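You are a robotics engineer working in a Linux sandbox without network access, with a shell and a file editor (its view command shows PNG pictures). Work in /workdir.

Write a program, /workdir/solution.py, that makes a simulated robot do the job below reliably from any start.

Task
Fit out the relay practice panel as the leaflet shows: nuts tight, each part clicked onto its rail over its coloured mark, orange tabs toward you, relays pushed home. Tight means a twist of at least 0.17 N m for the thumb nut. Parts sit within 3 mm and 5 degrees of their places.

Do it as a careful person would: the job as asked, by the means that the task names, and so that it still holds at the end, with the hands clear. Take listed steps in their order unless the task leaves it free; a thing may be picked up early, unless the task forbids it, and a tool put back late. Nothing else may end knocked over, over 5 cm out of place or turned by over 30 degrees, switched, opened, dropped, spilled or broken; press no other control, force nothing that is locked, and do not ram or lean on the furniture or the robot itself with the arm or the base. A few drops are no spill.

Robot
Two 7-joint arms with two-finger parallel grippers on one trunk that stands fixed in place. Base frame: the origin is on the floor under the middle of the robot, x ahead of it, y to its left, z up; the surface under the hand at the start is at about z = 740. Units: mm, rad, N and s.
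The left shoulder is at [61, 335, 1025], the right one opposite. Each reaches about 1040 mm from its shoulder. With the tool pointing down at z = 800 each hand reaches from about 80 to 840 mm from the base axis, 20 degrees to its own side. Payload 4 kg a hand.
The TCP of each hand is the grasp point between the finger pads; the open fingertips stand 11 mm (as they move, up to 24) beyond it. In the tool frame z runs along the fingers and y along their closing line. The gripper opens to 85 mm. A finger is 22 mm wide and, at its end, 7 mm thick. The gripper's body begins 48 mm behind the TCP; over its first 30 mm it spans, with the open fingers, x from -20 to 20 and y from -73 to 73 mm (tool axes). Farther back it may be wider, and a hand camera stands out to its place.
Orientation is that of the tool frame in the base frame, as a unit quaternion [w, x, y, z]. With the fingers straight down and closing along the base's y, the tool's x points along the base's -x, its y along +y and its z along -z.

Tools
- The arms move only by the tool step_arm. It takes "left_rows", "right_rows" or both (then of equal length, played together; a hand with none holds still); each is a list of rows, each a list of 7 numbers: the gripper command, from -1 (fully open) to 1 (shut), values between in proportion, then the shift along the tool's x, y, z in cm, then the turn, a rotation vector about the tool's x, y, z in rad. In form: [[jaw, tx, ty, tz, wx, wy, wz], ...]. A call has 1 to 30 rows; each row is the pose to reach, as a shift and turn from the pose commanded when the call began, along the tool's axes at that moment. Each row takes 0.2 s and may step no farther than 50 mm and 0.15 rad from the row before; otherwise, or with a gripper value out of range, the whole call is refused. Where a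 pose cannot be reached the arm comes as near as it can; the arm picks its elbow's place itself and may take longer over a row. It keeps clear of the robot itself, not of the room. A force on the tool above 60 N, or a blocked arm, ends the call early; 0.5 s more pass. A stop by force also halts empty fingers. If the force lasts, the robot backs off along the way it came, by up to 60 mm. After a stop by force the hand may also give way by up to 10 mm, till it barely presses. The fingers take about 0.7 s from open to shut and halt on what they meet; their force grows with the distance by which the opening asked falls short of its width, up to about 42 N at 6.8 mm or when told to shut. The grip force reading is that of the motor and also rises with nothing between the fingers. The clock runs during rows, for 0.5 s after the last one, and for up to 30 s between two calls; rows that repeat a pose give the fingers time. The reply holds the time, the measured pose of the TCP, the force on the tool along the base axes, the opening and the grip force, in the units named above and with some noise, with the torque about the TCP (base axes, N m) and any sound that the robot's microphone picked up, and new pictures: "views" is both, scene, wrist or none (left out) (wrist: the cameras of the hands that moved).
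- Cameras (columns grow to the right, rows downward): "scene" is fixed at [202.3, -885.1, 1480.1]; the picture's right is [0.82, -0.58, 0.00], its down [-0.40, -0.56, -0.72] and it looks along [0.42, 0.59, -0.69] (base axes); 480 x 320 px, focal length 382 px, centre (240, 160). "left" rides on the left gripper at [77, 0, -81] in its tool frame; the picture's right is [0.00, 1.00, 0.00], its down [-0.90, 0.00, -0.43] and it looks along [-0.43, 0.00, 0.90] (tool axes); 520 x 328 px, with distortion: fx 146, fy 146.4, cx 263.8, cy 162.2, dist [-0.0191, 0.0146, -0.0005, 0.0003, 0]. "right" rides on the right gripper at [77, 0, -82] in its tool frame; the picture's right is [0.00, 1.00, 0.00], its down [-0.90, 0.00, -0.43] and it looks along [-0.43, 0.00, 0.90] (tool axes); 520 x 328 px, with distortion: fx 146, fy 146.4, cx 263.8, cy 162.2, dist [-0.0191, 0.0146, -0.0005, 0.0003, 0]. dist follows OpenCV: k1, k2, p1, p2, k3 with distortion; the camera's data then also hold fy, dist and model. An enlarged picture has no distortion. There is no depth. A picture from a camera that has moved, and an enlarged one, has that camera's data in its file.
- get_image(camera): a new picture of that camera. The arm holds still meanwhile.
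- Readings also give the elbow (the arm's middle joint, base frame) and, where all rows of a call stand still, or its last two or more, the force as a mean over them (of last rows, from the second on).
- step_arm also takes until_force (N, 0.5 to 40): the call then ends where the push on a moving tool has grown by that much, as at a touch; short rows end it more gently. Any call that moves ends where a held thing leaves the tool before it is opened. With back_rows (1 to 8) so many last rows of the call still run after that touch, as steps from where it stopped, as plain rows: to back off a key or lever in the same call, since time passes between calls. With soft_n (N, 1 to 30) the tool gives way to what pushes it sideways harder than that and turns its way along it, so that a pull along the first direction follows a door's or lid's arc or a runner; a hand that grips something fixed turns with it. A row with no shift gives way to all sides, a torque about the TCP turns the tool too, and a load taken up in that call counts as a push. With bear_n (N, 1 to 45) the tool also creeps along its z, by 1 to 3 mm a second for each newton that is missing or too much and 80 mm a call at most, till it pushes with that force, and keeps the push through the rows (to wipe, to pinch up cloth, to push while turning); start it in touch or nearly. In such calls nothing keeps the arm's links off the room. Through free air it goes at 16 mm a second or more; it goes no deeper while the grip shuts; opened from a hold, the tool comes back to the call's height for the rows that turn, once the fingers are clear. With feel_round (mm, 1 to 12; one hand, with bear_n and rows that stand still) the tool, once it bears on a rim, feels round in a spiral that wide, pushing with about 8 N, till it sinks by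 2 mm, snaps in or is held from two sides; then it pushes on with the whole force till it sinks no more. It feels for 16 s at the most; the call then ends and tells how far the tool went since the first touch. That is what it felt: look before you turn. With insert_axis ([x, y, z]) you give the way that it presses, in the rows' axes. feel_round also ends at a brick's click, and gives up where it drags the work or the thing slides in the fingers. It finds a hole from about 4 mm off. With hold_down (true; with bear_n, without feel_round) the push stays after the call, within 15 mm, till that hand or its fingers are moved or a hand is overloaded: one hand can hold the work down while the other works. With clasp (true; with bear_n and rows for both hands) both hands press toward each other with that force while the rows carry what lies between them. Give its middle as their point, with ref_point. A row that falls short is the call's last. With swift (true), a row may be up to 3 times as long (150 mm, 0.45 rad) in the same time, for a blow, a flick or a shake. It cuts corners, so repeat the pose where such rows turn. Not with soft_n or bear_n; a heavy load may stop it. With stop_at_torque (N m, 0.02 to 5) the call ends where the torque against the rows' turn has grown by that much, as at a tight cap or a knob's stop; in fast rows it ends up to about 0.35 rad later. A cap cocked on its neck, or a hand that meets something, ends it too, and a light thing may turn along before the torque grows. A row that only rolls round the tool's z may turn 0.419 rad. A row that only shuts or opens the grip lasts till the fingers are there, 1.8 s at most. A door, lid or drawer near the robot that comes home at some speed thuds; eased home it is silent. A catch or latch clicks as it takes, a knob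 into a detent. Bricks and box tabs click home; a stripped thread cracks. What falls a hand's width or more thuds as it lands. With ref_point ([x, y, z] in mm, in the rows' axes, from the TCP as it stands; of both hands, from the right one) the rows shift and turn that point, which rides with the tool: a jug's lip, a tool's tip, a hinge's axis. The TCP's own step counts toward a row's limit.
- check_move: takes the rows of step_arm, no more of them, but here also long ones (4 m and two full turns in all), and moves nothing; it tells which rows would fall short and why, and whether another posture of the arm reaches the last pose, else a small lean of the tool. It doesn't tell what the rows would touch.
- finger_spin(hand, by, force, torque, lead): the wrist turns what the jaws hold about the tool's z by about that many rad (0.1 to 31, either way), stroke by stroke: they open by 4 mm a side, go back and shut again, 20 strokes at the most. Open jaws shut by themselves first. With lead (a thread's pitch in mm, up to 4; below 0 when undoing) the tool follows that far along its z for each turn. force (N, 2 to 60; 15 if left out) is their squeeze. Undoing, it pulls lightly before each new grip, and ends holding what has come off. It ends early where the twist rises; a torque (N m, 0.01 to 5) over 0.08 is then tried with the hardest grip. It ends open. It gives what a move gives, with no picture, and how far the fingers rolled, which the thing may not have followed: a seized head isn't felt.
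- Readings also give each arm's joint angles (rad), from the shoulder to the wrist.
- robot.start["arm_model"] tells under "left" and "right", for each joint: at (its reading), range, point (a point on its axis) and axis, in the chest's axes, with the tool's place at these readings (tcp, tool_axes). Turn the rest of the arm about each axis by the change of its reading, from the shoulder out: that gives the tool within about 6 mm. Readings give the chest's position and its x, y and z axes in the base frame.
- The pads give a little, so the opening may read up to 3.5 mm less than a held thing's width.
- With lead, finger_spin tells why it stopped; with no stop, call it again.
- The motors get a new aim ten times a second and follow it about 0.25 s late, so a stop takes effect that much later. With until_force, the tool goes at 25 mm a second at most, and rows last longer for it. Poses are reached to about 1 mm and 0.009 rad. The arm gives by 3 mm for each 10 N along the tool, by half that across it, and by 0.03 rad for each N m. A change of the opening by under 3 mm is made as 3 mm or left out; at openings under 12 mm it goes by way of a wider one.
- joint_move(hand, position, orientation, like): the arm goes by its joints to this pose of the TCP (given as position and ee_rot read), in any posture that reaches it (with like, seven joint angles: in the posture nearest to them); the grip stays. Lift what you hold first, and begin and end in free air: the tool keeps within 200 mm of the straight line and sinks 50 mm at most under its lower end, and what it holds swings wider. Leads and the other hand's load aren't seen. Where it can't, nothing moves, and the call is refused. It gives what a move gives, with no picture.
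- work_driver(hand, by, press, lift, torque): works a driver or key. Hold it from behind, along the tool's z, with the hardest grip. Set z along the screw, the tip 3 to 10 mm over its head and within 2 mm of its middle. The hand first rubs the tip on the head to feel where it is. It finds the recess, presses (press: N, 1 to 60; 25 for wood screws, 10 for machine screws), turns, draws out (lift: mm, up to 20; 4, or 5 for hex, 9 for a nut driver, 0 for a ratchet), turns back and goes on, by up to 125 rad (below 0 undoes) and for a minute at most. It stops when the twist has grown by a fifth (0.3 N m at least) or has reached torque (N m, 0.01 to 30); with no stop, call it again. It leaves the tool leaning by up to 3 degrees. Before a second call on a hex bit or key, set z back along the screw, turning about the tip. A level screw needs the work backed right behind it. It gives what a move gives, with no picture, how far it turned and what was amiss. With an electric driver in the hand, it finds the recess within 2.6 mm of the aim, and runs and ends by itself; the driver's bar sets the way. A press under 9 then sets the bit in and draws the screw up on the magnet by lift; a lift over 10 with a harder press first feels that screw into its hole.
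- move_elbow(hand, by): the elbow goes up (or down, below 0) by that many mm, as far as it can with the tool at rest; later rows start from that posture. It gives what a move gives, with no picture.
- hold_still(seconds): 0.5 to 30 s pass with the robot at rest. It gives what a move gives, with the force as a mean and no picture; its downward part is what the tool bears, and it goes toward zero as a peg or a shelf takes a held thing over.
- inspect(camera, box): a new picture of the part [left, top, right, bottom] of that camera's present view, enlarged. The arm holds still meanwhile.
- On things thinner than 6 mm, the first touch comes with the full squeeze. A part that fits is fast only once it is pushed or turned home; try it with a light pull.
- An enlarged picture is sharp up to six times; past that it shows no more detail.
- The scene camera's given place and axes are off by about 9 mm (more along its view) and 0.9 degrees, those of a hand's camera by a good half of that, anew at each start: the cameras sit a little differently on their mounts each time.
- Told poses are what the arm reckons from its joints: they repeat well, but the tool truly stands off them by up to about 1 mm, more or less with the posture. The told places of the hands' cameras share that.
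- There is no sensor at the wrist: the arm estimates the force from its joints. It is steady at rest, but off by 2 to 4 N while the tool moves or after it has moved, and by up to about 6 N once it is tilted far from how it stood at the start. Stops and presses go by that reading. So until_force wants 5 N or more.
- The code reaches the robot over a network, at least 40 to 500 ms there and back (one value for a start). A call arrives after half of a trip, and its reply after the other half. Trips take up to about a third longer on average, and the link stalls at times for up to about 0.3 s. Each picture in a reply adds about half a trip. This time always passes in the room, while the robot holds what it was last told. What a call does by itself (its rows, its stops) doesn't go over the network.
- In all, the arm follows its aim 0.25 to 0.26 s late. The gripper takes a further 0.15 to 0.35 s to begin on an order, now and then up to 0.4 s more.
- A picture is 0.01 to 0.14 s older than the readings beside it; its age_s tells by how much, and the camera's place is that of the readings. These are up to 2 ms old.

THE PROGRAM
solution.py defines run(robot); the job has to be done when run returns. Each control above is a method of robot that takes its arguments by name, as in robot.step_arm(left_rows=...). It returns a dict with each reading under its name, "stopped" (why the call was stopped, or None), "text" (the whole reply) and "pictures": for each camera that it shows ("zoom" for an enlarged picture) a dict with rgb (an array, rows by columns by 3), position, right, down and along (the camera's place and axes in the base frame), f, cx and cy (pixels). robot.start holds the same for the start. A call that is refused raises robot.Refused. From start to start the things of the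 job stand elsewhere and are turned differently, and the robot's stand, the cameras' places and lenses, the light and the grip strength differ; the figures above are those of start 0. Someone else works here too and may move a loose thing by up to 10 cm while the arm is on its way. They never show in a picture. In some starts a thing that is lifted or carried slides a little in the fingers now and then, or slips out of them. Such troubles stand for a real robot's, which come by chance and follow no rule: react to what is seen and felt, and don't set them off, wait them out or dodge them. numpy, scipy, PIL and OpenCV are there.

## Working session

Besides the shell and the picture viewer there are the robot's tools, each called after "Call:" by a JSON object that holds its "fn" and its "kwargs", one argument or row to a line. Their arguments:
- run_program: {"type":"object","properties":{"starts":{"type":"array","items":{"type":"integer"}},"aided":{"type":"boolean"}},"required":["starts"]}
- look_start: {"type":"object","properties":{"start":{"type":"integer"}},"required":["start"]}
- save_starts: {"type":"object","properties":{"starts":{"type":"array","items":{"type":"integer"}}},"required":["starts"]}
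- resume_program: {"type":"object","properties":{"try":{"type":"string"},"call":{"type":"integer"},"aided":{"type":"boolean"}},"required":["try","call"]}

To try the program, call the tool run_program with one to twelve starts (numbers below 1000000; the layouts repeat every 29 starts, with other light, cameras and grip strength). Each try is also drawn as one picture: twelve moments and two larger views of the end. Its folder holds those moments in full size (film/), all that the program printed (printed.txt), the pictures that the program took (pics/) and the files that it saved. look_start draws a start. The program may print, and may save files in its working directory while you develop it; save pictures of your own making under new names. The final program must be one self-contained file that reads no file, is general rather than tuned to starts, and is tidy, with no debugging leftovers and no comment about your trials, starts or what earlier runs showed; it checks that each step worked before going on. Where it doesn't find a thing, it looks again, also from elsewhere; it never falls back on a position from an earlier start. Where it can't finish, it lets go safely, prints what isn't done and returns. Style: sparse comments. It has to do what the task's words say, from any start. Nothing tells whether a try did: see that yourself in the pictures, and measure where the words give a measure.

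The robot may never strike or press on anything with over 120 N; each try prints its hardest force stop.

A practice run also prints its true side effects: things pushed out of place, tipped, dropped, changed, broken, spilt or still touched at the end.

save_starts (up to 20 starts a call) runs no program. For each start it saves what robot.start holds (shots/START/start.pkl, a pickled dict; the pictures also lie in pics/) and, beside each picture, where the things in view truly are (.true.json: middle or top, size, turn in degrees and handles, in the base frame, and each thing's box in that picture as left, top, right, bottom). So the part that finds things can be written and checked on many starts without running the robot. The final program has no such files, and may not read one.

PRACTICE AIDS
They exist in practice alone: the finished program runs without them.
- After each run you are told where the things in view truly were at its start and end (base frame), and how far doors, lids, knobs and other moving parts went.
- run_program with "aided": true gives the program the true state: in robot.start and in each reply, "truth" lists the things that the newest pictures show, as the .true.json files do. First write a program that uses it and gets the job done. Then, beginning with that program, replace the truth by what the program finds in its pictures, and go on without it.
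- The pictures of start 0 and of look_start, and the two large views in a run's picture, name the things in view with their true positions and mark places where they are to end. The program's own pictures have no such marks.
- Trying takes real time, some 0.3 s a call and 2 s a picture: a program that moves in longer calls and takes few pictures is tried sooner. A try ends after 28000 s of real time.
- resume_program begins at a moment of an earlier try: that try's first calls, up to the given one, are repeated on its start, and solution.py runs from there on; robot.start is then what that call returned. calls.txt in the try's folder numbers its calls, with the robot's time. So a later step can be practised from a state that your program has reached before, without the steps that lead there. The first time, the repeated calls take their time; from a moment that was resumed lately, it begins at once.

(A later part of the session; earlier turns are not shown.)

```bash
cd /workdir && cat src/a_geom.py src/b_shapes.py
```

```text
"""Fits out the relay practice panel. Lengths in mm, poses as 4x4 matrices in the base frame."""
import collections
import contextlib
import copy
import dataclasses
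import functools
import itertools

import cv2
import numpy as np
from scipy import ndimage
from scipy.optimize import least_squares
from scipy.spatial import ConvexHull, cKDTree
from scipy.spatial.transform import Rotation

PI = np.pi
X, Y, Z = np.eye(3)


class Trouble(Exception):
    """A step did not work."""


# ---------------------------------------------------------------- geometry

def rotation(vector):
    return cv2.Rodrigues(np.array(vector, float))[0]


def rotvec(matrix):
    return Rotation.from_matrix(matrix).as_rotvec()


def pose(position=(0, 0, 0), axes=np.eye(3)):
    out = np.eye(4)
    out[:3, :3], out[:3, 3] = axes, position
    return out


def shift(x=0.0, y=0.0, z=0.0):
    return pose((x, y, z))


def turn(x=0.0, y=0.0, z=0.0):
    return pose(axes=rotation((x, y, z)))


def nudge(six):
    return pose(six[:3], rotation(six[3:]))


def inv(frame):
    return pose(-frame[:3, :3].T @ frame[:3, 3], frame[:3, :3].T)


def apply(frame, points):
    return np.asarray(points, float) @ frame[:3, :3].T + frame[:3, 3]


def offset(a, b):
    """Shift and rotation vector that lead from a to b, in a's axes."""
    step = inv(a) @ b
    return np.r_[step[:3, 3], rotvec(step[:3, :3])]


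def apart(a, b):
    six = offset(a, b)
    return np.linalg.norm(six[:3]), np.linalg.norm(six[3:])


def heading(frame):
    return np.arctan2(frame[1, 0], frame[0, 0])


def wrap(angle):
    return (angle + PI) % (2 * PI) - PI


def mix(a, b, share):
    return a + (b - a) * share


def unit(vectors):
    return vectors / (np.linalg.norm(vectors, axis=-1, keepdims=True) + 1e-9)


def box(x0, x1, y0, y1, z0, z1):
    return np.array(list(itertools.product((x0, x1), (y0, y1), (z0, z1))), float)


def ring(radius, z, x=0.0, y=0.0, n=24):
    angles = np.arange(n) * 2 * PI / n
    return np.c_[x + radius * np.cos(angles), y + radius * np.sin(angles), np.full(n, z)]


def rectangle(x, y, half_x, half_y, z):
    return [(x + a * half_x, y + b * half_y, z) for a, b in ((-1, -1), (1, -1), (1, 1), (-1, 1))]


# ---------------------------------------------------------------- shapes

def hull_planes(corners):
    return np.unique(ConvexHull(corners).equations.round(5), axis=0)


def hull_edges(corners):
    hull = ConvexHull(corners)
    for face, neighbours in enumerate(hull.neighbors):
        for k, other in enumerate(neighbours):
            if other > face and hull.equations[face, :3] @ hull.equations[other, :3] < 0.94:
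                yield corners[np.delete(hull.simplices[face], k)]


def loop(points):
    points = np.array(points, float)
    return list(zip(points, np.roll(points, -1, axis=0)))


def along_lines(lines, pitch):
    """Points spread along line segments, with their tangents."""
    points, tangents = [np.zeros((0, 3))], [np.zeros((0, 3))]
    for a, b in np.array(lines, float):
        n = max(1, round(np.linalg.norm(b - a) / pitch))
        points.append(a + np.outer((np.arange(n) + 0.5) / n, b - a))
        tangents.append(np.tile(unit(b - a), (n, 1)))
    return np.vstack(points), np.vstack(tangents)


class Shape:
    """A union of convex solids, with points on its edges and on further visible lines."""

    def __init__(self, solids, lines=(), pitch=2.0):
        planes = [hull_planes(solid) for solid in solids]
        self.planes = np.vstack(planes)
        self.firsts = np.cumsum([0] + [len(p) for p in planes[:-1]])
        self.solids, self.lines = solids, list(lines)
        self.corners = np.vstack(solids)
        self.middle = (self.corners.min(0) + self.corners.max(0)) / 2
        self.radius = np.linalg.norm(self.corners - self.middle, axis=1).max()
        points, tangents = along_lines([e for solid in solids for e in hull_edges(solid)], pitch)
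        u = unit(np.cross(tangents, (0.31, 0.53, 0.79)))
        v = np.cross(tangents, u)
        filled = np.mean([self.distance(points + a * u + b * v) < 0 for a, b, _ in ring(0.3, 0, n=36)], axis=0)
        crease = (abs(filled - 0.5) > 0.04) & (filled < 0.95)
        drawn, drawn_tangents = along_lines(lines, pitch)
        self.points = np.vstack([points[crease], drawn])
        self.tangents = np.vstack([tangents[crease], drawn_tangents])
        self.skin = np.vstack([self.corners, points[::2]])

    def distance(self, points):
        """A lower bound of the distance to the surface; negative inside."""
        heights = points @ self.planes[:, :3].T + self.planes[:, 3]
        return np.maximum.reduceat(heights, self.firsts, axis=1).min(axis=1)

    def hides(self, eye, points, grow=-0.15):
        near = points @ self.planes[:, :3].T + self.planes[:, 3] - grow
        far = self.planes[:, :3] @ eye + self.planes[:, 3] - grow
        cross = near / (near - far + 1e-9)
        enter = np.where(near > 0, np.where(far > 0, 2, cross), 0)
        leave = np.where((near <= 0) & (far > 0), cross, 1)
        return (np.maximum.reduceat(enter, self.firsts, axis=1)
                < np.minimum.reduceat(leave, self.firsts, axis=1)).any(axis=1)


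def clearance(shape, frame, others):
    """The least distance between a shape and a list of (shape, pose), counted up to 30 mm."""
    least = 30.0
    for other, other_frame in others:
        relative = inv(frame) @ other_frame
        if shape.distance(apply(relative, other.middle[None]))[0] < other.radius + least:
            least = min(least, shape.distance(apply(relative, other.skin)).min(),
                        other.distance(apply(inv(relative), shape.skin)).min())
    return least


@functools.lru_cache(1)
def assembly(*things):
    """The plate with these things on it, as one shape."""
    solids = [apply(thing.frame, solid) for thing in things for solid in thing.shape.solids]
    return Shape(PLATE.solids + solids, PLATE.lines, pitch=6)


def room(bodies, obstacles):
    return min(clearance(*body, obstacles) for body in bodies)


def lowest(bodies):
    return min(apply(frame, shape.corners)[:, 2].min() for shape, frame in bodies)


def prism(half_x, profile):
    return np.array([(x, y, z) for x in (-half_x, half_x) for y, z in profile], float)


def slab(half_x, half_y, z0, z1):
    return box(-half_x, half_x, -half_y, half_y, z0, z1)


def cylinder(radius, z0, z1, x=0.0, y=0.0):
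    return np.vstack([ring(radius, z0, x, y), ring(radius, z1, x, y)])


def both_ends(solid):
    return [solid, solid * (1, -1, 1)]


def feet(half_x, half_y):
    return both_ends(prism(half_x, [(18.2, FOOT), (18.2, 3), (20.5, 0), (half_y, 0), (half_y, FOOT)]))


def screws(radius, z, xs, y):
    return [line for x in xs for end in (-y, y) for line in loop(ring(radius, z, x, end, n=8))]


def base_shape(half_x, lines=()):
    grooves = [((-10, y, SOCKET), (10, y, SOCKET)) for y in (-13.1, 13.1)]
    return Shape(feet(half_x, 36.9) + [slab(half_x, 36.9, FOOT, 16.8), slab(half_x, 26, 16.8, 26.8),
                                       slab(half_x, 15, 26.8, SOCKET), box(-5, 5, -43, -36.9, 1.2, 3.6)],
                 grooves + list(lines))


def finger_reach(gap):
    """How far the fingertips stand beyond the TCP."""
    return np.sqrt(57.5 ** 2 - (gap / 2 - 5.7) ** 2) - 33


@functools.lru_cache(None)
def gripper_shape(gap):
    y, z = gap / 2, finger_reach(gap)
    pad = box(-11, 11, y, y + 7.5, z - 38, z)
    finger = prism(11, [(y + 7, z - 16), (y + 12, z - 22), (y + 15, z - 38), (y + 7, z - 38)])
    links = prism(19.6, [(y + 1, z - 38), (y + 15, z - 36), (y + 31.5, z - 47), (62 + y * 0.28, -60),
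                         (68, -95), (7, -95), (5, -72)])
    return Shape(both_ends(pad) + both_ends(finger) + both_ends(links), pitch=4)


def hand(gap, tool):
    return [(gripper_shape(round(gap)), tool), (PALM, tool), (WRIST, tool)]


PALM = Shape([slab(38, 43, -145, -64)], pitch=5)
WRIST = Shape([np.vstack([box(55, 100, -22, 22, -115, -70), box(30, 31, -12, 12, -135, -110)]),
               box(-62, 80, -46, 46, -180, -140), box(-62, -38, -20, 20, -140, -90), slab(46, 46, -350, -180)], pitch=6)

TABLE = 740.0
FOOT = 7.7
SOCKET = 28.8
PLATE_TOP = 20.0
STRIP = 3.0
STUD_TOP = 20.0
STUD_X, RAIL_Y = 108.0, 47.0
PIN_X, PIN_ROWS = 6.6, np.array([-6.9, 0.3, 5.3, 9.4])
PIN_LENGTH = 6.0
REST_TOP = 16.0

# x, y, half width and half length of the coloured marks
MARKS = {
    "circuit breaker": [(-70, RAIL_Y, 9, 40)],
    "earth bar": [(66, RAIL_Y, 8, 33)],
    "red block": [(-19.6, RAIL_Y, 6, 33)],
    "grey block": [(-6.5, RAIL_Y, 6, 33), (6.5, RAIL_Y, 6, 33)],
    "blue block": [(19.6, RAIL_Y, 6, 33)],
    "narrow black base": [(-68, -RAIL_Y, 11.5, 37)],
    "blue base": [(-25, -RAIL_Y, 11.5, 37)],
    "wide black base": [(21, -RAIL_Y, 15, 37)],
    "grey base": [(68, -RAIL_Y, 15, 37)],
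}
STUDS = list(itertools.product((-STUD_X, STUD_X), (RAIL_Y, -RAIL_Y)))
DOT_PITCH = 5.5
DOTS = np.array([(i, j, 0) for i in range(-21, 22) for j in range(-16, 17)]) * DOT_PITCH

PLATE = Shape([slab(125, 100, -PLATE_TOP, 0)] + both_ends(box(-120, 120, RAIL_Y - 12, RAIL_Y + 12, 0, STRIP)),
              [line for marks in MARKS.values() for mark in marks for line in loop(rectangle(*mark, 0))], pitch=4)
STUD = Shape([slab(3, 3, 0, STUD_TOP)])
RAIL = Shape([slab(118, 13.5, 0, 1)] + both_ends(box(-118, 118, 12.5, 13.5, 1, 6.5))
             + both_ends(box(-118, 118, 12.5, 17.5, 6.5, 7.5)),
             loop(ring(4, 1, -STUD_X)) + loop(ring(4, 1, STUD_X))
             + [line for x in range(-75, 76, 25) for line in loop(
                 [(x + a + 6.5 * np.sign(a), b, 1) for a, b, _ in apply(turn(z=PI / 10 + 0.01), ring(2.5, 0, n=10))])],
             pitch=5)
NUT = Shape([cylinder(7, 0, 8.6), np.vstack([ring(11.7, 8.6), ring(11.15, 18)])], loop(ring(3.3, 18, n=16)))
BREAKER = Shape(feet(8.75, 40) + [slab(8.75, 40, FOOT, 49.6), slab(8.75, 22.3, 49.6, 67.8),
                                  box(-5.8, 5.8, -15.6, -8.2, 67.8, 76.5)],
                loop(rectangle(0, 15, 7.5, 3.2, 67.8)) + screws(4.5, 49.6, [0], 31))
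EARTH_BAR = Shape(feet(7.9, 28.2) + [slab(7.9, 28.2, FOOT, 25.3), slab(4.5, 25.9, 25.3, 35.7)],
                  [line for y in (4.35, 13.05, 21.75) for line in screws(3.6, 35.7, [0], y)])
BLOCK = Shape(feet(6, 25) + [prism(6, [(s * y, z) for s in (-1, 1) for y, z in ((25, FOOT), (25, 33.8), (17, 45.9))])])
NARROW_BASE = base_shape(11.25)
WIDE_BASE = base_shape(14.6, screws(2.9, 26.8, (-10.5, -3.5, 3.5, 10.5), 20.5) + screws(2.9, 16.8, (-7, 0, 7), 31.5))
AMBER_RELAY = Shape([slab(10.55, 13.4, 0, 35.5)], pitch=1.5)
CLEAR_RELAY = Shape([slab(10.3, 13.25, 0, 35.5)],
                    loop(rectangle(0, 0, 10.3, 13.25, 6.2)) + loop(rectangle(0, 10.55, 9.3, 2.6, 35.5))
                    + 3 * [line for x in (-6.1, 6.1) for line in loop(rectangle(x, 10.9, 1.1, 0.85, 35.5))], pitch=1.5)
TIMER = Shape([slab(10.65, 13.75, 0, 45.6), cylinder(8.2, 45.6, 50.6, y=-4)], loop(rectangle(0, 10, 9, 2.5, 45.6)), 1.5)
CHANNEL = Shape([slab(116, 20, 0, 11)], loop(rectangle(0, 0, 116, 10, 11)), pitch=5)
RAIL_REST = Shape([box(x - 6, x + 6, -62, 62, 0, REST_TOP) for x in (-70, 70)] + [slab(64, 6, 0, 6)], pitch=5)
LEAFLET = Shape([np.array([(x, y, z) for y in (-210, 210) for x, z in ((0, 0), (148, 260), (220, 0))], float)], pitch=5)
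```

```bash
cd /workdir && cat src/c_vision.py
```

```text
# ---------------------------------------------------------------- pictures

def sample(image, pixels):
    pixels = np.asarray(pixels, np.float32)
    grid = pixels if pixels.ndim == 3 else pixels[None]
    values = cv2.remap(image, grid, None, cv2.INTER_LINEAR)
    return values if pixels.ndim == 3 else values[0]


def gradients(image):
    smooth = cv2.GaussianBlur(image.astype(np.float32), (0, 0), 0.7)
    return [cv2.Sobel(smooth, cv2.CV_32F, 1 - k, k, scale=1 / 8) for k in (0, 1)]


def tint(rgb):
    """Log red over green, log blue over green, and log green."""
    red, green, blue = np.moveaxis(np.log(np.asarray(rgb, np.float32) + 8), -1, 0)
    return np.stack([red - green, blue - green, green], -1)


def told_pose(picture):
    axes = np.c_[picture["right"], picture["down"], picture["along"]]
    return pose(picture["position"], Rotation.from_matrix(axes).as_matrix())


class View:
    """An enlarged picture, its camera, and the things known to stand in the way."""

    def __init__(self, picture, camera, tool, blockers, wood=0.0):
        self.rgb = picture["rgb"]
        self.f = picture["f"]
        self.centre = np.array([picture["cx"], picture["cy"]]) - 0.5
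        self.size = np.array(self.rgb.shape[1::-1])
        self.camera, self.tool, self.blockers = camera, tool, list(blockers)
        self.wood = wood

    @functools.lru_cache(6)
    def gradients(self):
        return gradients(self.rgb)

    def odd(self):
        """Where the picture shows something other than bare wood."""
        tints = tint(cv2.GaussianBlur(self.rgb, (0, 0), 1.2)) - self.wood
        slope = np.hypot(*(cv2.Sobel(tints[..., 2], -1, 1 - k, k, scale=1 / 8) for k in (0, 1)))
        slope *= min(2.0, self.scale(self.ground(self.size / 2, TABLE)))
        around = cv2.resize(tint(cv2.medianBlur(self.rgb[::8, ::8].copy(), 25)), self.rgb.shape[1::-1]) - self.wood
        pale = ((tints - around) @ np.float32([(-1, 1, 0.6), (-1, 1, 0)]).T > (0.2, 0.09)).all(2)
        odd = (np.hypot(1.3 * tints[..., 0], tints[..., 1]) > 0.17) | (slope > 0.07) | pale
        return cv2.morphologyEx(odd.astype(np.uint8), cv2.MORPH_CLOSE, np.ones((5, 5)))

    def colour(self, mask):
        """The tint within a mask, against that of the table."""
        bare = self.rgb[::4, ::4][self.odd[::4, ::4] == 0]
        table = np.median(tint(bare), axis=0) if len(bare) > 300 else self.wood
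        return np.median(tint(self.rgb[mask > 0]), axis=0) - table if mask.any() else np.zeros(3)

    def project(self, points):
        local = apply(inv(self.camera), points)
        return self.f * local[..., :2] / np.maximum(local[..., 2:], 1) + self.centre

    def ground(self, pixels, z):
        flat = (np.asarray(pixels, float) - self.centre) / self.f
        rays = flat @ self.camera[:3, :2].T + self.camera[:3, 2]
        return self.camera[:3, 3] + rays * (z - self.camera[2, 3]) / np.minimum(rays[..., 2:], -1e-3)

    def flatten(self, points, z):
        """Where points appear on the level z."""
        eye = self.camera[:3, 3]
        return (eye + (points - eye) * (z - eye[2]) / (points[..., 2:] - eye[2]))[..., :2]

    def covers(self, pixels):
        return ((pixels > 2) & (pixels < self.size - 3)).all(axis=-1)

    def scale(self, point):
        """Pixels for each mm at that point."""
        return self.f / max(apply(inv(self.camera), point)[2], 20)

    def shows(self, points):
        seen = self.covers(self.project(points))
        for shape, frame in self.blockers:
            back = inv(frame)
            seen[seen] = ~shape.hides(apply(back, self.camera[:3, 3]), apply(back, points[seen]), grow=0.5)
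        return seen

    def shows_on(self, shape, frame, points):
        seen = ~shape.hides(apply(inv(frame), self.camera[:3, 3]), points)
        seen[seen] = self.shows(apply(frame, points[seen]))
        return seen

    def edges(self, shape, frame):
        """The visible edge points of a shape: place, pixel and normal in the picture."""
        seen = self.shows_on(shape, frame, shape.points)
        places = apply(frame, shape.points[seen])
        pixels = self.project(places)
        run = unit(self.project(apply(frame, (shape.points + shape.tangents)[seen])) - pixels)
        return places, pixels, run[:, ::-1] * (1, -1)

    def nearest_edges(self, pixels, normals, reach):
        """Distance along each normal to the likeliest edge, and its weight."""
        steps = np.arange(-np.ceil(reach) - 1, np.ceil(reach) + 2)
        probes = pixels[:, None] + steps[:, None] * normals[:, None]
        gx, gy = (sample(g, probes) for g in self.gradients())
        nx, ny = normals[:, 0, None, None], normals[:, 1, None, None]
        across = np.linalg.norm(gx * nx + gy * ny, axis=2)
        sharp = np.maximum(across - 1.5 * np.linalg.norm(gx * ny - gy * nx, axis=2), 0)[:, 1:-1]
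        left, mid, right = across[:, :-2], across[:, 1:-1], across[:, 2:]
        weight = ((mid >= left) & (mid > right)) * sharp ** 2 / (sharp ** 2 + 25)
        where = steps[1:-1] + 0.5 * (left - right) / np.minimum(left + right - 2 * mid, -1e-6)
        best = np.argmax(weight * sharp ** 0.2 * np.exp(-(steps[1:-1] / reach) ** 2), axis=1)
        rows = np.arange(len(pixels))
        return np.clip(where[rows, best], steps[0], steps[-1]), weight[rows, best]

    def outline(self, shape, frame):
        mask = np.zeros(self.rgb.shape[:2], np.uint8)
        for solid in shape.solids:
            corners = apply(frame, solid)
            depths = apply(inv(self.camera), corners)[:, 2] - 5
            cuts = [(a * far - b * near) / (far - near) for a, near in zip(corners, depths) if near <= 0
                    for b, far in zip(corners, depths) if far > 0]
            if depths.max() > 0:
                corners = np.vstack([corners[depths > 0], *cuts])
                cv2.fillConvexPoly(mask, cv2.convexHull(self.project(corners).round().astype(np.int32)), 1)
        return mask


def edge_score(shape, frame, views, within=0.45):
    """The share of a shape's visible edges that the pictures confirm."""
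    votes = []
    for view in views:
        _, pixels, normals = view.edges(shape, frame)
        if len(pixels):
            slack = max(1.0, within * view.scale(frame[:3, 3]))
            miss, weight = view.nearest_edges(pixels, normals, slack)
            votes.extend(weight * np.exp(-(miss / slack) ** 4))
    return np.sum(votes) / max(len(votes), 25)


ON_TABLE = (20, 20, 0.01, 1e-4, 1e-4, 0.5)
NEAR_LEVEL = (20, 20, 1, 0.003, 0.003, 0.2)
FREE = (20, 20, 20, 0.2, 0.2, 0.2)


def best_of(scored):
    return max(scored, key=lambda item: item[1])


def fit(shape, guess, views, spread=ON_TABLE, axes=np.eye(3), reach=3.0):
    """Moves a shape onto the edges in the pictures. spread: how freely it shifts and turns in axes."""
    pivot = pose(apply(guess, shape.middle), axes)
    frame, total = guess, np.zeros(6)
    prior = np.diag(1 / np.square(spread))
    for span in np.geomspace(reach, 0.4, 7):
        rows, misses, weights, limits = [], [], [], []
        for view in views:
            places, pixels, normals = view.edges(shape, frame)
            if len(places) < 5:
                continue
            limit = max(1.5, span * view.scale(pivot[:3, 3]))
            miss, weight = view.nearest_edges(pixels, normals, limit)
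            push = np.stack([((view.project(places + 0.1 * a) - pixels) * normals).sum(1) * 10 for a in axes.T], 1)
            rows.append(np.c_[push, np.cross(apply(inv(pivot), places), push)])
            misses.append(miss)
            weights.append(weight)
            limits.append(np.full(len(miss), limit))
        if not rows:
            return guess, 0.0
        rows, misses, weights, limits = map(np.concatenate, (rows, misses, weights, limits))
        step = np.zeros(6)
        for soft in (1.0, 0.5, 0.35, 0.35):
            weighted = rows.T * weights / (1 + ((misses - rows @ step) / (soft * limits)) ** 2) ** 2
            step = np.linalg.solve(weighted @ rows + prior, weighted @ misses - prior @ total)
        total += step
        frame = pivot @ nudge(total) @ inv(pivot) @ guess
    return frame, edge_score(shape, frame, views)


def fit_in_hand(shape, guess, view):
    """The pose of a part between the pads, where it may have slid. One picture tells small changes of depth poorly."""
    axes, middle = view.tool[:3, :3], apply(guess, shape.middle)
    ray = unit(middle - view.camera[:3, 3])
    roll = 0.2 if shape is RAIL else 1e-4

    def refit(frame):
        for reach in (1.8, 0.8):
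            frame, score = fit(shape, frame, [view], (20, 20, 20, 1e-4, 0.2, roll), axes, reach)
        return frame, score

    best, score = refit(guess)
    if score < 0.72:
        trials = [pose(middle + aside * np.cross(ray, axes[:, 1]) + depth * ray, rotation(pitch * axes[:, 1]))
                  @ pose(-middle) @ guess
                  for aside in range(-10, 11, 2) for depth in (-7, 0, 7) for pitch in (-0.16, -0.08, 0, 0.08, 0.16)]
        trials.sort(key=lambda frame: -edge_score(shape, frame, [view], 1.0))
        slid, slid_score = best_of(map(refit, trials[:5]))
        if slid_score > score + 0.04:
            best, score = slid, slid_score
    kept, kept_score = fit(shape, guess, [view], (20, 20, 0.003, 1e-4, 1e-4, roll), axes, 1.5)
    deeper = (apply(best, shape.middle) - apply(kept, shape.middle)) @ ray
    unsure = shape is CLEAR_RELAY and abs(deeper) < 4 and score < kept_score + 0.2
    return (kept, kept_score) if unsure or score < kept_score + 0.04 else (best, score)


def edge_field(view, middle, half, cell):
    """Edges seen from above on a grid round middle, as vectors at twice the angle of their normal."""
    steps = (np.arange(4 * half + 2) - 2 * half - 0.5) * cell / 2
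    pixels = view.project(middle + np.dstack(np.broadcast_arrays(steps[None], steps[:, None], 0)))
    gx, gy = gradients(sample(view.rgb, pixels))
    field = np.dstack([(gx * gx - gy * gy).sum(2), 2 * (gx * gy).sum(2)])
    field /= np.linalg.norm(field, axis=2, keepdims=True) + 50
    field *= cv2.erode(view.covers(pixels).astype(np.uint8), np.ones((5, 5)))[..., None]
    return cv2.resize(cv2.GaussianBlur(field, (0, 0), 1.6), (2 * half + 1,) * 2, interpolation=cv2.INTER_AREA)


def match(shape, frames, view, radius, keep=3):
    """Slides each trial pose level by up to radius; returns those that lie best on the edges."""
    middle = apply(frames[0], shape.middle)
    middle[2] = (middle[2] + 2 * apply(frames[0], shape.corners)[:, 2].max()) / 3
    cell = np.clip(shape.radius / 28, 1.0, 2.7)
    slide, half = int(radius / cell) + 1, int(1.4 * shape.radius / cell) + 3
    field = np.moveaxis(edge_field(view, middle, half + slide, cell), 2, 0).copy()
    windows = np.lib.stride_tricks.sliding_window_view(field, (2 * slide + 1,) * 2, axis=(1, 2))
    step = 1 + len(shape.points) // 300
    points, tangents = shape.points[::step], shape.tangents[::step]
    found = []
    for frame in frames:
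        seen = ~shape.hides(apply(inv(frame), view.camera[:3, 3]), points)
        flat = view.flatten(apply(frame, points[seen]), middle[2])
        run = unit(view.flatten(apply(frame, (points + tangents)[seen]), middle[2]) - flat)
        u, v = np.clip(((flat - middle[:2]) / cell + half).round().astype(int), 0, 2 * half).T
        once = np.unique(u * 1000 + v, return_index=True)[1]
        template = np.array([run[:, 1] ** 2 - run[:, 0] ** 2, -2 * run[:, 0] * run[:, 1]], np.float32)
        _, score, _, place = cv2.minMaxLoc(np.tensordot(template[:, once], windows[:, v[once], u[once]]))
        found.append((score / (len(once) + 1), shift(*(np.array(place) - slide) * cell) @ frame))
    best = []
    for _, frame in sorted(found, key=lambda item: -item[0]):
        if len(best) < keep and all(apart(frame, other)[1] > 0.3 or apart(frame, other)[0] > 12 for other in best):
            best.append(frame)
    return best


def all_headings(shape, rest, place, level, count=0):
    """A shape that rests as given on a level, with its middle over place, turned every way."""
    middle = apply(rest, shape.middle)
    lying = shift(-middle[0], -middle[1], -apply(rest, shape.corners)[:, 2].min()) @ rest
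    count = count or 4 * int(min(20, shape.radius / 3))
    return [shift(place[0], place[1], level) @ turn(z=2 * PI * k / count) @ lying for k in range(count)]


def fit_dots(shape, guess, views, spread):
    """Refines the plate's pose on its perforation; also returns how many holes agree."""
    seen = []
    for view in views:
        scale = view.scale(view.ground(view.size / 2, guess[2, 3]))
        size = 2 * int(1.5 * scale) + 3
        dark = cv2.morphologyEx(view.rgb.astype(np.float32).mean(2), cv2.MORPH_BLACKHAT, np.ones((size, size)))
        dark = cv2.GaussianBlur(dark, (0, 0), max(1.0, 0.55 * scale))
        v, u = np.array(np.nonzero(((dark == cv2.dilate(dark, np.ones((5, 5)))) & (dark > 12))[1:-1, 1:-1])) + 1
        peaks = np.c_[u, v].astype(float)
        for axis, (a, b) in enumerate(((dark[v, u - 1], dark[v, u + 1]), (dark[v - 1, u], dark[v + 1, u]))):
            peaks[:, axis] += 0.5 * (a - b) / np.minimum(a + b - 2 * dark[v, u], -1e-6)
        dots = DOTS[~shape.hides(apply(inv(guess), view.camera[:3, 3]), DOTS + (0, 0, 0.1))]
        dots = dots[view.shows(apply(guess, dots))]
        if len(peaks) and len(dots):
            seen.append((view, scale, dots, cKDTree(peaks)))
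    six, count = np.zeros(6), 0
    for limit in (1.6, 0.7, 0.3):
        pairs = []
        for view, scale, dots, tree in seen:
            gap, index = tree.query(view.project(apply(guess @ nudge(six), dots)))
            pairs.append((view, dots[gap < limit * scale], tree.data[index[gap < limit * scale]]))
        count = sum(len(dots) for _, dots, _ in pairs)
        if count < 12:
            return guess, 0

        def misses(x):
            off = [(view.project(apply(guess @ nudge(x), dots)) - peaks).ravel() for view, dots, peaks in pairs]
            off = np.concatenate(off)
            return np.r_[off / (1 + (off / 0.5) ** 2) ** 0.25, 0.3 * x / spread]

        six = least_squares(misses, six, x_scale=[1, 1, 1, 0.01, 0.01, 0.01]).x
    return guess @ nudge(six), count


def search_plate(shape, view, places, radius):
    trials = [frame @ way for place in places for way in (np.eye(4), turn(z=PI))
              for frame in match(shape, all_headings(PLATE, np.eye(4), place, TABLE), view, radius, keep=2)]
    trials.sort(key=lambda frame: -edge_score(shape, frame, [view], 3))
    return best_of(fit(shape, frame, [view], (20, 20, 5, 0.01, 0.01, 0.2), reach=5) for frame in trials[:4])


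def sight_plate(view, guess):
    """The bare plate's pose as one uncalibrated picture shows it, or None."""
    trials = [guess @ turn(z=a) @ shift(z=z) for a in (-0.03, 0, 0.03) for z in (-8, 0, 8)]
    frame, _ = fit(PLATE, match(PLATE, trials, view, 25)[0], [view], FREE, reach=4)
    frame, holes = fit_dots(PLATE, frame, [view], FREE)
    return frame if holes > 150 and edge_score(PLATE, frame, [view], 0.8) > 0.4 else None


def track_plate(shape, view, guess):
    """The pose of a plate that has hardly turned, or None. The holes repeat, so the edges tell which is which."""
    seen = view.shows_on(shape, guess, shape.points)
    edges = copy.copy(PLATE)
    edges.points, edges.tangents = shape.points[seen], shape.tangents[seen]
    by_edges = best_of(fit(edges, trial, [view], reach=5) for trial in [guess] + match(edges, [guess], view, 110))[0]
    trials = [guess, by_edges] if apart(guess, by_edges)[0] < 7 else [by_edges]
    frame, holes = best_of(fit_dots(shape, trial, [view], NEAR_LEVEL) for trial in trials)
    if holes > 60:
        trials = [frame @ shift(x * DOT_PITCH, y * DOT_PITCH) for x in (0, -1, 1) for y in (0, -1, 1)]
    else:
        trials = [fit(edges, trial, [view], NEAR_LEVEL, reach=1.5)[0] for trial in trials]
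    frame, score = best_of((trial, edge_score(edges, trial, [view], 0.8)) for trial in trials)
    return frame if score > (0.28 if holes > 60 else 0.42) else None


def solve_mount(sightings):
    """The error of a camera's mount and the plate's pose, from (told camera pose, plate pose as seen)."""
    first = sightings[0][1]

    def misses(x):
        return np.concatenate([offset(first @ nudge(x[6:]), camera @ nudge(x[:6]) @ inv(camera) @ plate)
                               * (1, 1, 1, 200, 200, 200) for camera, plate in sightings]
                              + [x[:6] * (0.015, 0.015, 0.015, 8, 8, 8)])

    result = least_squares(misses, np.zeros(12), loss="soft_l1", f_scale=0.3)
    return nudge(result.x[:6]), first @ nudge(result.x[6:]), abs(result.fun[:-6]).max()
```

```bash
cd /workdir && cat src/d_arm.py src/d_kinds.py
```

```text
# ---------------------------------------------------------------- arms

DOWN = turn(y=PI)
OPEN = 85.0


def floats(values):
    return [float(v) for v in values]


class Chain:
    """Kinematics of one arm."""

    def __init__(self, start, name):
        model = start["arm_model"][name]
        chest = pose(start["chest position"], np.array(start["chest axes"]).T)
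        self.zero = np.array(model["at"])
        self.low, self.high = np.array(model["range"]).T
        self.points = apply(chest, model["point"])
        self.axes = unit(np.array(model["axis"]) @ chest[:3, :3].T)
        self.tool = chest @ pose(model["tcp"], np.array(model["tool_axes"]).T)
        self.shoulder = self.points[1]
        self.wrist = apply(inv(self.tool), self.points[5])
        self.shortest, self.longest = 260, np.linalg.norm(np.diff(self.points[1::2], axis=0), axis=1).sum() - 12

    def forward(self, joints):
        frame, points, axes = np.eye(4), np.zeros((7, 3)), np.zeros((7, 3))
        for i, (point, axis) in enumerate(zip(self.points, self.axes)):
            points[i], axes[i] = frame[:3, :3] @ point + frame[:3, 3], frame[:3, :3] @ axis
            frame[:3, :3] = frame[:3, :3] @ rotation(axis * (joints[i] - self.zero[i]))
            frame[:3, 3] = points[i] - frame[:3, :3] @ point
        return frame @ self.tool, points, axes

    def stretch(self, target):
        return np.linalg.norm(apply(target, self.wrist) - self.shoulder)

    def spans(self, target):
        return self.shortest < self.stretch(target) < self.longest

    def drawn_in(self, target):
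        """A tool pose, shifted just enough to lie within the arm's span."""
        stretch = self.stretch(target)
        outward = unit(apply(target, self.wrist) - self.shoulder)
        return pose(outward * (np.clip(stretch, self.shortest, self.longest) - stretch)) @ target

    def descend(self, target, joints, elbow):
        joints = np.array(joints, float)
        for _ in range(40):
            tool, points, axes = self.forward(joints)
            miss = np.r_[(target - tool)[:3, 3] / 400, rotvec(target[:3, :3] @ tool[:3, :3].T), elbow - joints[2]]
            if abs(miss).max() < 1e-3:
                return wrap(joints)
            slope = np.vstack([np.cross(axes, tool[:3, 3] - points).T / 400, axes.T, np.eye(7)[2]])
            step = np.linalg.solve(slope.T @ slope + 1e-3 * np.eye(7), slope.T @ miss)
            joints += step * min(1, 0.6 / (abs(step[:6]).max() + 1e-9))
            joints[3] = max(joints[3], 0.15)
        return None

    def solve(self, target):
        """Joint angles for a tool pose with the elbow up and room at every joint, or None."""
        if not self.spans(target):
            return None
        for elbow in (-0.5, -0.9, -0.1, -1.3, 0.3):
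            joints = self.descend(target, (0, 0.7, elbow, 1.4, 0.3, 1.1, 0), elbow)
            if joints is None:
                continue
            flipped = wrap(joints * (1, 1, 1, 1, 1, -1, 1) + (0, 0, 0, 0, PI, 0, PI))
            joints = flipped if joints[5] < 0 else joints
            room = np.minimum(joints - self.low, self.high - joints)
            if (room > (0.15, 0.15, 0.15, 0.08, 0.2, 0.08, 0.15)).all() and joints[5] > 0.25 and joints[1] < 1.45:
                return joints
        return None


class Arm:
    """One arm with its gripper and camera."""

    def __init__(self, robot, name):
        self.robot, self.name = robot, name
        self.side = 1 if name == "left" else -1
        self.chain = Chain(robot.start, name)
        self.read(robot.start)
        self.aim = self.tool
        self.asked = OPEN
        self.lens = robot.start["pictures"][name]
        self.mount = inv(self.tool) @ told_pose(self.lens)
        self.mount_error = np.eye(4)
        self.wood = np.zeros(3)
        self.home = shift(400, self.side * 450, 1030) @ turn(z=self.side * 1.5) @ DOWN
        self.load = self.grip = None
        self.clicked = False

    @property
    def held(self):
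        return self.tool @ inv(self.grip.tool)

    def bodies(self, tool):
        """The hand at a pose, with what it holds."""
        held = [(self.load.shape, tool @ inv(self.grip.tool))] if self.load else []
        return hand(max(self.gap, self.asked), tool) + held

    def reaches(self, tool):
        return self.side * tool[1, 3] > -260 and self.chain.solve(tool) is not None

    def eased(self, tool, pivot=None):
        """A tool pose, leant just enough to lie within the arm's length."""
        pivot = tool[:3, 3] if pivot is None else pivot
        axis = unit(np.cross(pivot - self.chain.shoulder, Z))
        leant = (pose(pivot, rotation(axis * lean)) @ pose(-pivot) @ tool for lean in np.arange(0, 1, 0.02))
        return next(filter(self.chain.spans, leant), tool)

    def route(self, target, joints, curve, detour):
        """Rows to a target, turning as the joints would. curve: 0 is a straight line, 1 the joints' own arc."""
        ends = ((self.joints, self.aim), (joints, target))
        errors = [offset(self.chain.forward(angles)[0], tool) for angles, tool in ends]
        rows = [self.aim, self.aim]
        for k in np.linspace(0, 1, 241):
            turned = self.chain.forward(mix(self.joints, joints, k))[0] @ nudge(mix(*errors, k))
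            place = mix(mix(self.aim, target, k), turned, curve)[:3, 3] + min(1, 5 * k, 5 - 5 * k) * np.array(detour)
            row = self.chain.drawn_in(pose(place, turned[:3, :3]))
            if (np.array(apart(rows[-2], row)) < (46, 0.14)).all():
                rows.pop()
            rows.append(row)
        return rows[1:]

    def read(self, reply):
        w, x, y, z = reply[self.name + "_ee_rot"]
        self.tool = pose(reply[self.name + "_position"], Rotation.from_quat([x, y, z, w]).as_matrix())
        self.joints = np.array(reply[self.name + "_joint angles"])
        self.force = np.array(reply[self.name + "_wrist_force"])
        self.gap = reply[self.name + "_finger_gap"]

    def call(self, control, **arguments):
        try:
            reply = getattr(self.robot, control)(**arguments)
        except self.robot.Refused as refusal:
            raise Trouble(f"{control} was refused: {refusal}") from refusal
        if self.name + "_position" in reply:
            self.read(reply)
        self.clicked |= any(sound in reply["text"] for sound in ("snap", "click"))
        return reply

    def rest(self, seconds=0.5):
        return self.call("hold_still", seconds=seconds)

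    def play(self, poses, **options):
        jaw = 1 - 2 * self.asked / OPEN
        for first in range(0, len(poses), 30):
            batch = poses[first:first + 30]
            rows = [floats([jaw, *offset(self.aim, p) / (10, 10, 10, 1, 1, 1)]) for p in batch]
            reply = self.call("step_arm", **{self.name + "_rows": rows}, **options)
            short = "out of reach" in reply["text"]
            self.aim = self.tool if reply["stopped"] or short or "bear_n" in options else batch[-1]
            if short and apart(self.tool, batch[-1])[0] > 3 and not reply["stopped"]:
                raise Trouble(f"the {self.name} arm fell short")
            if reply["stopped"]:
                break
        return reply

    def move(self, poses):
        """Plays rows that should meet nothing."""
        reply = self.play(poses)
        if reply["stopped"]:
            raise Trouble(f"the {self.name} arm stopped: {reply['stopped']}")
        return reply

    def line(self, target, speed):
        six = offset(self.aim, target)
        n = int(max(np.linalg.norm(six[:3]) / (0.2 * speed), np.linalg.norm(six[3:]) / 0.12)) + 1
        return [self.aim @ nudge(six * (k + 1) / n) for k in range(n)]

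    def glide(self, target, speed=100.0):
        return self.move(self.line(target, speed))

    def feel(self, target, force=9.0):
        """Creeps toward a pose, aiming off by as much as the arm now lags; tells whether it touched something."""
        return bool(self.play(self.line(target @ inv(self.tool) @ self.aim, 20), until_force=force)["stopped"])

    def approach(self, *targets):
        """Creeps through poses where nothing should be touched."""
        for target in targets:
            if self.feel(target) and apart(self.tool, target)[0] > 2:
                raise Trouble(f"the {self.name} hand met something")

    def rise(self, by):
        return self.move([self.eased(row) for row in self.line(shift(z=by) @ self.aim, 90)])

    def swing(self, target):
        x, y, z, w = Rotation.from_matrix(target[:3, :3]).as_quat()
        reply = self.call("joint_move", hand=self.name, position=floats(target[:3, 3]),
                          orientation=floats((w, x, y, z)), like=floats(self.chain.solve(target)))
        self.aim = self.tool if reply["stopped"] else target
        return reply

    def set_gap(self, gap):
        self.asked = float(np.clip(gap, 0, OPEN))
        return self.play([self.aim] * 2)

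    def look(self, point, radius, blockers=()):
        """An enlarged picture that shows radius mm around a point."""
        local = apply(inv(self.tool @ self.mount @ self.mount_error), point)
        depth = max(local[2], 30)
        size = np.array(self.lens["rgb"].shape[1::-1])
        high = np.clip(self.lens["f"] * radius * np.linalg.norm(local) / depth ** 2, size[1] / 12, size[1] / 2.1)
        half = size / size[1] * high
        middle = np.clip(self.lens["f"] * local[:2] / depth + (self.lens["cx"], self.lens["cy"]), half, size - half)
        reply = self.call("inspect", camera=self.name, box=floats([*(middle - half), *(middle + half)]))
        picture = reply["pictures"]["zoom"]
        told = told_pose(picture)
        self.tool = told @ inv(self.mount)
        return View(picture, told @ self.mount_error, self.tool, [*hand(self.gap, self.tool)[:2], *blockers], self.wood)

    def viewpoint(self, point, distance, yaw, lean=0.0):
        """The tool pose, leaning forward by lean, that sees a point well clear of the fingers."""
        axes = turn(z=self.side * yaw) @ turn(y=-lean) @ DOWN
        sight = distance * np.array([0, -np.sin(0.3), np.cos(0.3)])
        return self.eased(pose(point - apply(axes @ self.mount, sight)) @ axes, np.array(point, float))


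# ---------------------------------------------------------------- kinds of parts

UPRIGHT, ON_SIDE, ON_END, OVERTURNED = np.eye(4), turn(y=PI / 2), turn(x=PI / 2), turn(y=PI)
HALF_TURN = [np.eye(4), turn(z=PI)]
TILTS = (0, 0.25, -0.25, 0.5, -0.5, 0.75, -0.75)


@dataclasses.dataclass(eq=False)
class Grip:
    tool: np.ndarray
    width: float
    cost: float


def pinch(closing, approach, tip, width, cost=0.0):
    """Tool poses in a part's frame, both ways round and tilted, with the fingers no deeper than tip."""
    grips = []
    for flip, tilt in itertools.product(HALF_TURN, TILTS):
        straight = pose(tip - 6 * approach, np.c_[np.cross(closing, approach), closing, approach]) @ flip
        deeper = (6 - 11 * abs(np.sin(tilt))) / np.cos(tilt)
        grips.append(Grip(straight @ turn(y=tilt) @ shift(z=deeper - finger_reach(width)), width, cost + 4 * abs(tilt)))
    return grips


def side_pinch(closing, across, depth, z, width, cost=0.0):
    return [grip for way in (across, -across) for grip in pinch(closing, way, way * depth + z * Z, width, cost)]


def patch_cue(points, weights, bias):
    """Evidence from -1 to 1 that some points of a part have a telling tint."""
    def cue(shape, frame, view):
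        seen = points[view.shows_on(shape, frame, points)]
        if not len(seen):
            return 0.0
        tints = tint(sample(view.rgb, view.project(apply(frame, seen)))) - view.wood
        return np.clip(tints @ weights + bias, -1, 1).sum() / (len(seen) + 1)
    return cue


def pin_cue(shape, frame, view):
    """Evidence from -1 to 1 that a relay's uneven pin rows run as its pose says."""
    def faintest_pin(x, rows, zs):
        ys = np.arange(-1, 1.1, 0.25)[:, None, None] + rows[:, None] + (-1.1, 0, 1.1)
        tints = tint(sample(view.rgb, view.project(apply(frame, spots([x], ys.ravel(), zs))))) * (2, 2, 1)
        ridges = (-0.5, 1, -0.5) @ tints.reshape(*ys.shape, len(zs), 3).mean(3)
        return max(0, (ridges * unit(ridges.sum(1, keepdims=True))).sum(2).min(1).max())

    evidence = 0.0
    for x in (-PIN_X, PIN_X):
        zs = np.arange(0.75 - PIN_LENGTH, -1, 0.5)
        zs = zs[view.shows_on(shape, frame, spots([x], [0], zs))]
        if len(zs) > 2:
            right, mirrored = faintest_pin(x, PIN_ROWS, zs), faintest_pin(x, -PIN_ROWS, zs)
            evidence += 0.5 * (right - mirrored) / (right + mirrored + 0.03)
    return evidence


def spots(xs, ys, zs):
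    return np.array(list(itertools.product(xs, ys, zs)), float)


DARK = (0, 0, -2.5), -1.6
TAB_CUE = patch_cue(np.vstack([spots((-3.5, 3.5), (-38.5, -40.5), (1.2, 3.6)), spots((-2, 2), (-42,), (1.2, 3.6)),
                               spots((-5, 5), (-38.5, -39.5, -40.5), (2.4,))]), (2, -2, 0), -1.1)


class Kind:
    """twins: turns that leave a part the same; guises: turns that only its cues tell apart."""

    def __init__(self, shape, colour, spread, rests, grips, twins=HALF_TURN[:1], guises=HALF_TURN[:1], cues=()):
        self.shape, self.colour, self.colour_spread = shape, np.array(colour), np.array(spread)
        self.rests, self.tumbles = rests
        self.grips, self.twins, self.guises, self.cues = grips, twins, guises, cues


def block_kind(colour, spread):
    grips = (pinch(Y, -Z, (6.5, 0, 22.5), 50) + pinch(Y, -Z, (-6.5, 0, 22.5), 50) + side_pinch(Y, X, 4, 7.5, 50)
             + side_pinch(Z, X, 4, 26.8, 38.2, 1) + side_pinch(X, Y, -10, 8, 12, 1) + pinch(X, Z, 20 * Z, 12, 1))
    return Kind(BLOCK, colour, spread, ([ON_SIDE, UPRIGHT], [ON_END, OVERTURNED]), grips, twins=HALF_TURN)


def base_kind(shape, colour, spread):
    width = np.ptp(shape.corners[:, 0])
    grips = (pinch(X, -Z, 13 * Z, width) + pinch(Y, -Z, 18.5 * Z, 52, 1.5) + pinch(X, Z, 20 * Z, width)
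             + side_pinch(Y, X, 6, 30.3, 52) + side_pinch(Z, X, 6, 18.25, 21.1, 1))
    return Kind(shape, colour, spread, ([ON_SIDE, UPRIGHT], [OVERTURNED]), grips, guises=HALF_TURN, cues=[TAB_CUE])


def relay_kind(shape, colour, spread, end_cue):
    thick, wide, high = np.ptp(shape.solids[0], axis=0)
    top = shape.corners[:, 2].max()
    grips = (pinch(Y, -Z, 19.5 * Z, wide) + pinch(X, -Z, 19.5 * Z, thick, 1.5) + pinch(Y, Z, 12 * Z, wide)
             + side_pinch(Y, X, 5, 4, wide) + side_pinch(X, Y, 2, 4, thick)
             + side_pinch(Z, X, 7, (top - PIN_LENGTH) / 2, top + PIN_LENGTH, 6))
    guises = HALF_TURN + [shift(z=high) @ turn(x=PI), shift(z=high) @ turn(y=PI)]
    rests = [rest @ guise for rest in (ON_SIDE, ON_END) for guise in HALF_TURN], [OVERTURNED, UPRIGHT]
    return Kind(shape, colour, spread, rests, grips, guises=guises, cues=[end_cue, pin_cue])


KINDS = {
    "rail": Kind(RAIL, (-0.1, 0.15, -0.3), (0.2, 0.3, 2), ([UPRIGHT], [OVERTURNED]),
                 [grip for x in (0, -35, 35) for grip in pinch(Y, -Z, (x, 0, 1), 35, abs(x) / 25)]
                 + pinch(Y, Z, (35, 0, 5.5), 27), twins=HALF_TURN),
    "thumb nut": Kind(NUT, (0.15, -0.6, -0.65), (0.2, 0.35, 0.9), ([UPRIGHT, OVERTURNED], [ON_SIDE]),
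                      [grip for way in ring(1, 0, n=12)[:6] for grip in pinch(way, -Z, 8.5 * Z, 23)
                       + pinch(way, Z, 5.5 * Z, 14)] + side_pinch(Y, X, 4, -5.5, 14),
                      twins=[turn(z=a) for a in np.arange(4) * PI / 2]),
    "circuit breaker": Kind(BREAKER, (-0.12, 0.2, 0.1), (0.12, 0.15, 0.45), ([UPRIGHT, ON_SIDE], []),
                            pinch(X, -Z, 42 * Z, 17.5) + pinch(Y, -Z, 53 * Z, 44.6, 1.5) + side_pinch(Y, X, 6, 63, 44.6),
                            guises=HALF_TURN, cues=[patch_cue(spots((-4, 0, 4), (14, 16), (67.8,)), (3, 0, 0), -0.7),
                                                    patch_cue(spots((-5.8, 0, 5.8), (-13, -11), (73, 76.5)), *DARK)]),
    "earth bar": Kind(EARTH_BAR, (-0.82, -0.39, -0.25), (0.45, 0.3, 0.6), ([ON_SIDE, UPRIGHT], []),
                      pinch(X, -Z, 13 * Z, 16) + pinch(Y, -Z, 13 * Z, 56, 1.5) + side_pinch(Y, X, 5.5, 13, 56)
                      + side_pinch(Z, X, 5.5, 22.7, 30, 1), twins=HALF_TURN),
    "red block": block_kind((0.9, 0.13, -0.9), (0.5, 0.3, 0.8)),
    "grey block": block_kind((-0.15, 0.24, -0.17), (0.12, 0.15, 0.5)),
    "blue block": block_kind((-0.63, 0.75, -0.45), (0.35, 0.35, 0.6)),
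    "narrow black base": base_kind(NARROW_BASE, (-0.06, 0.11, -1.3), (0.15, 0.2, 0.5)),
    "blue base": base_kind(NARROW_BASE, (-0.58, 0.72, -0.48), (0.35, 0.35, 0.6)),
    "wide black base": base_kind(WIDE_BASE, (-0.06, 0.11, -1.3), (0.15, 0.2, 0.5)),
    "grey base": base_kind(WIDE_BASE, (-0.13, 0.22, -0.3), (0.15, 0.2, 0.35)),
    "clear relay": relay_kind(CLEAR_RELAY, (-0.04, 0.09, -0.48), (0.15, 0.2, 0.6), patch_cue(
        np.vstack([spots((-10.3, 0, 10.3), (-11, -3, 2.5, 11), (0, 3)), spots((-5, 5), (-13.25, 13.25), (3,))]), *DARK)),
    "amber relay": relay_kind(AMBER_RELAY, (0.3, -0.55, -0.62), (0.2, 0.35, 0.6),
                              patch_cue(spots((-9, -2, 2, 9), (-11, -3, 2.5, 11), (0,)), (-2, 2, -1), -0.2)),
    "timer": relay_kind(TIMER, (-0.085, 0.075, 0.25), (0.1, 0.15, 0.4), patch_cue(
        np.vstack([spots((-8.2, -4, 0, 4, 8.2), (-4,), (48, 50.6)), spots((0,), (-12.2, 4.2), (48,))]), *DARK)),
}
CHANNEL_KIND = Kind(CHANNEL, (0.3, 0.35, -0.35), (0.2, 0.2, 0.6), ([UPRIGHT], []), [])

Step = collections.namedtuple("Step", "name kind seat")
ON_RAIL = STRIP + 7.5 - FOOT
RELAYS = {"narrow black base": "clear relay", "blue base": "clear relay",
          "wide black base": "amber relay", "grey base": "timer"}
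STEPS = [Step(name, KINDS[name], shift(*place)) for name, *place in
         [("rail", 0, y, STRIP) for y in (RAIL_Y, -RAIL_Y)]
         + [("thumb nut", *stud, STRIP + 1) for stud in STUDS]
         + [(name, *mark[:2], ON_RAIL) for name, marks in MARKS.items() for mark in marks]
         + [(name, *MARKS[base][0][:2], ON_RAIL + SOCKET) for base, name in RELAYS.items()]]


class Thing:
    """A part, where it is, and what the pictures so far say for each of its guises."""

    def __init__(self, kind, frame, likeness=0.0, views=()):
        self.kind, self.shape, self.frame = kind, kind.shape, frame
        self.likeness, self.views = likeness, views
        self.votes = np.zeros(len(kind.guises))
        self.refused = self.in_doubt = False

    @property
    def body(self):
        return self.shape, self.frame

    @property
    def middle(self):
        return apply(self.frame, self.shape.middle)

    def orient(self, views):
        """Turns the pose the way round that the cues favour; tells whether that changed it."""
        for view, cue in itertools.product(views, self.kind.cues):
            self.votes += view.scale(self.middle) * np.array([cue(self.shape, self.frame @ guise, view)
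                                                              for guise in self.kind.guises])
        best = int(self.votes.argmax())
        self.frame = self.frame @ self.kind.guises[best]
        self.votes = self.votes[np.arange(len(self.votes)) ^ best]
        return best != 0

    def refuse(self):
        """Notes that the part would not go home. A relay is first tried the other way round."""
        self.in_doubt = self.refused or pin_cue not in self.kind.cues
        self.refused = True
        if not self.in_doubt:
            self.votes[1] = self.votes[0] + 30
```

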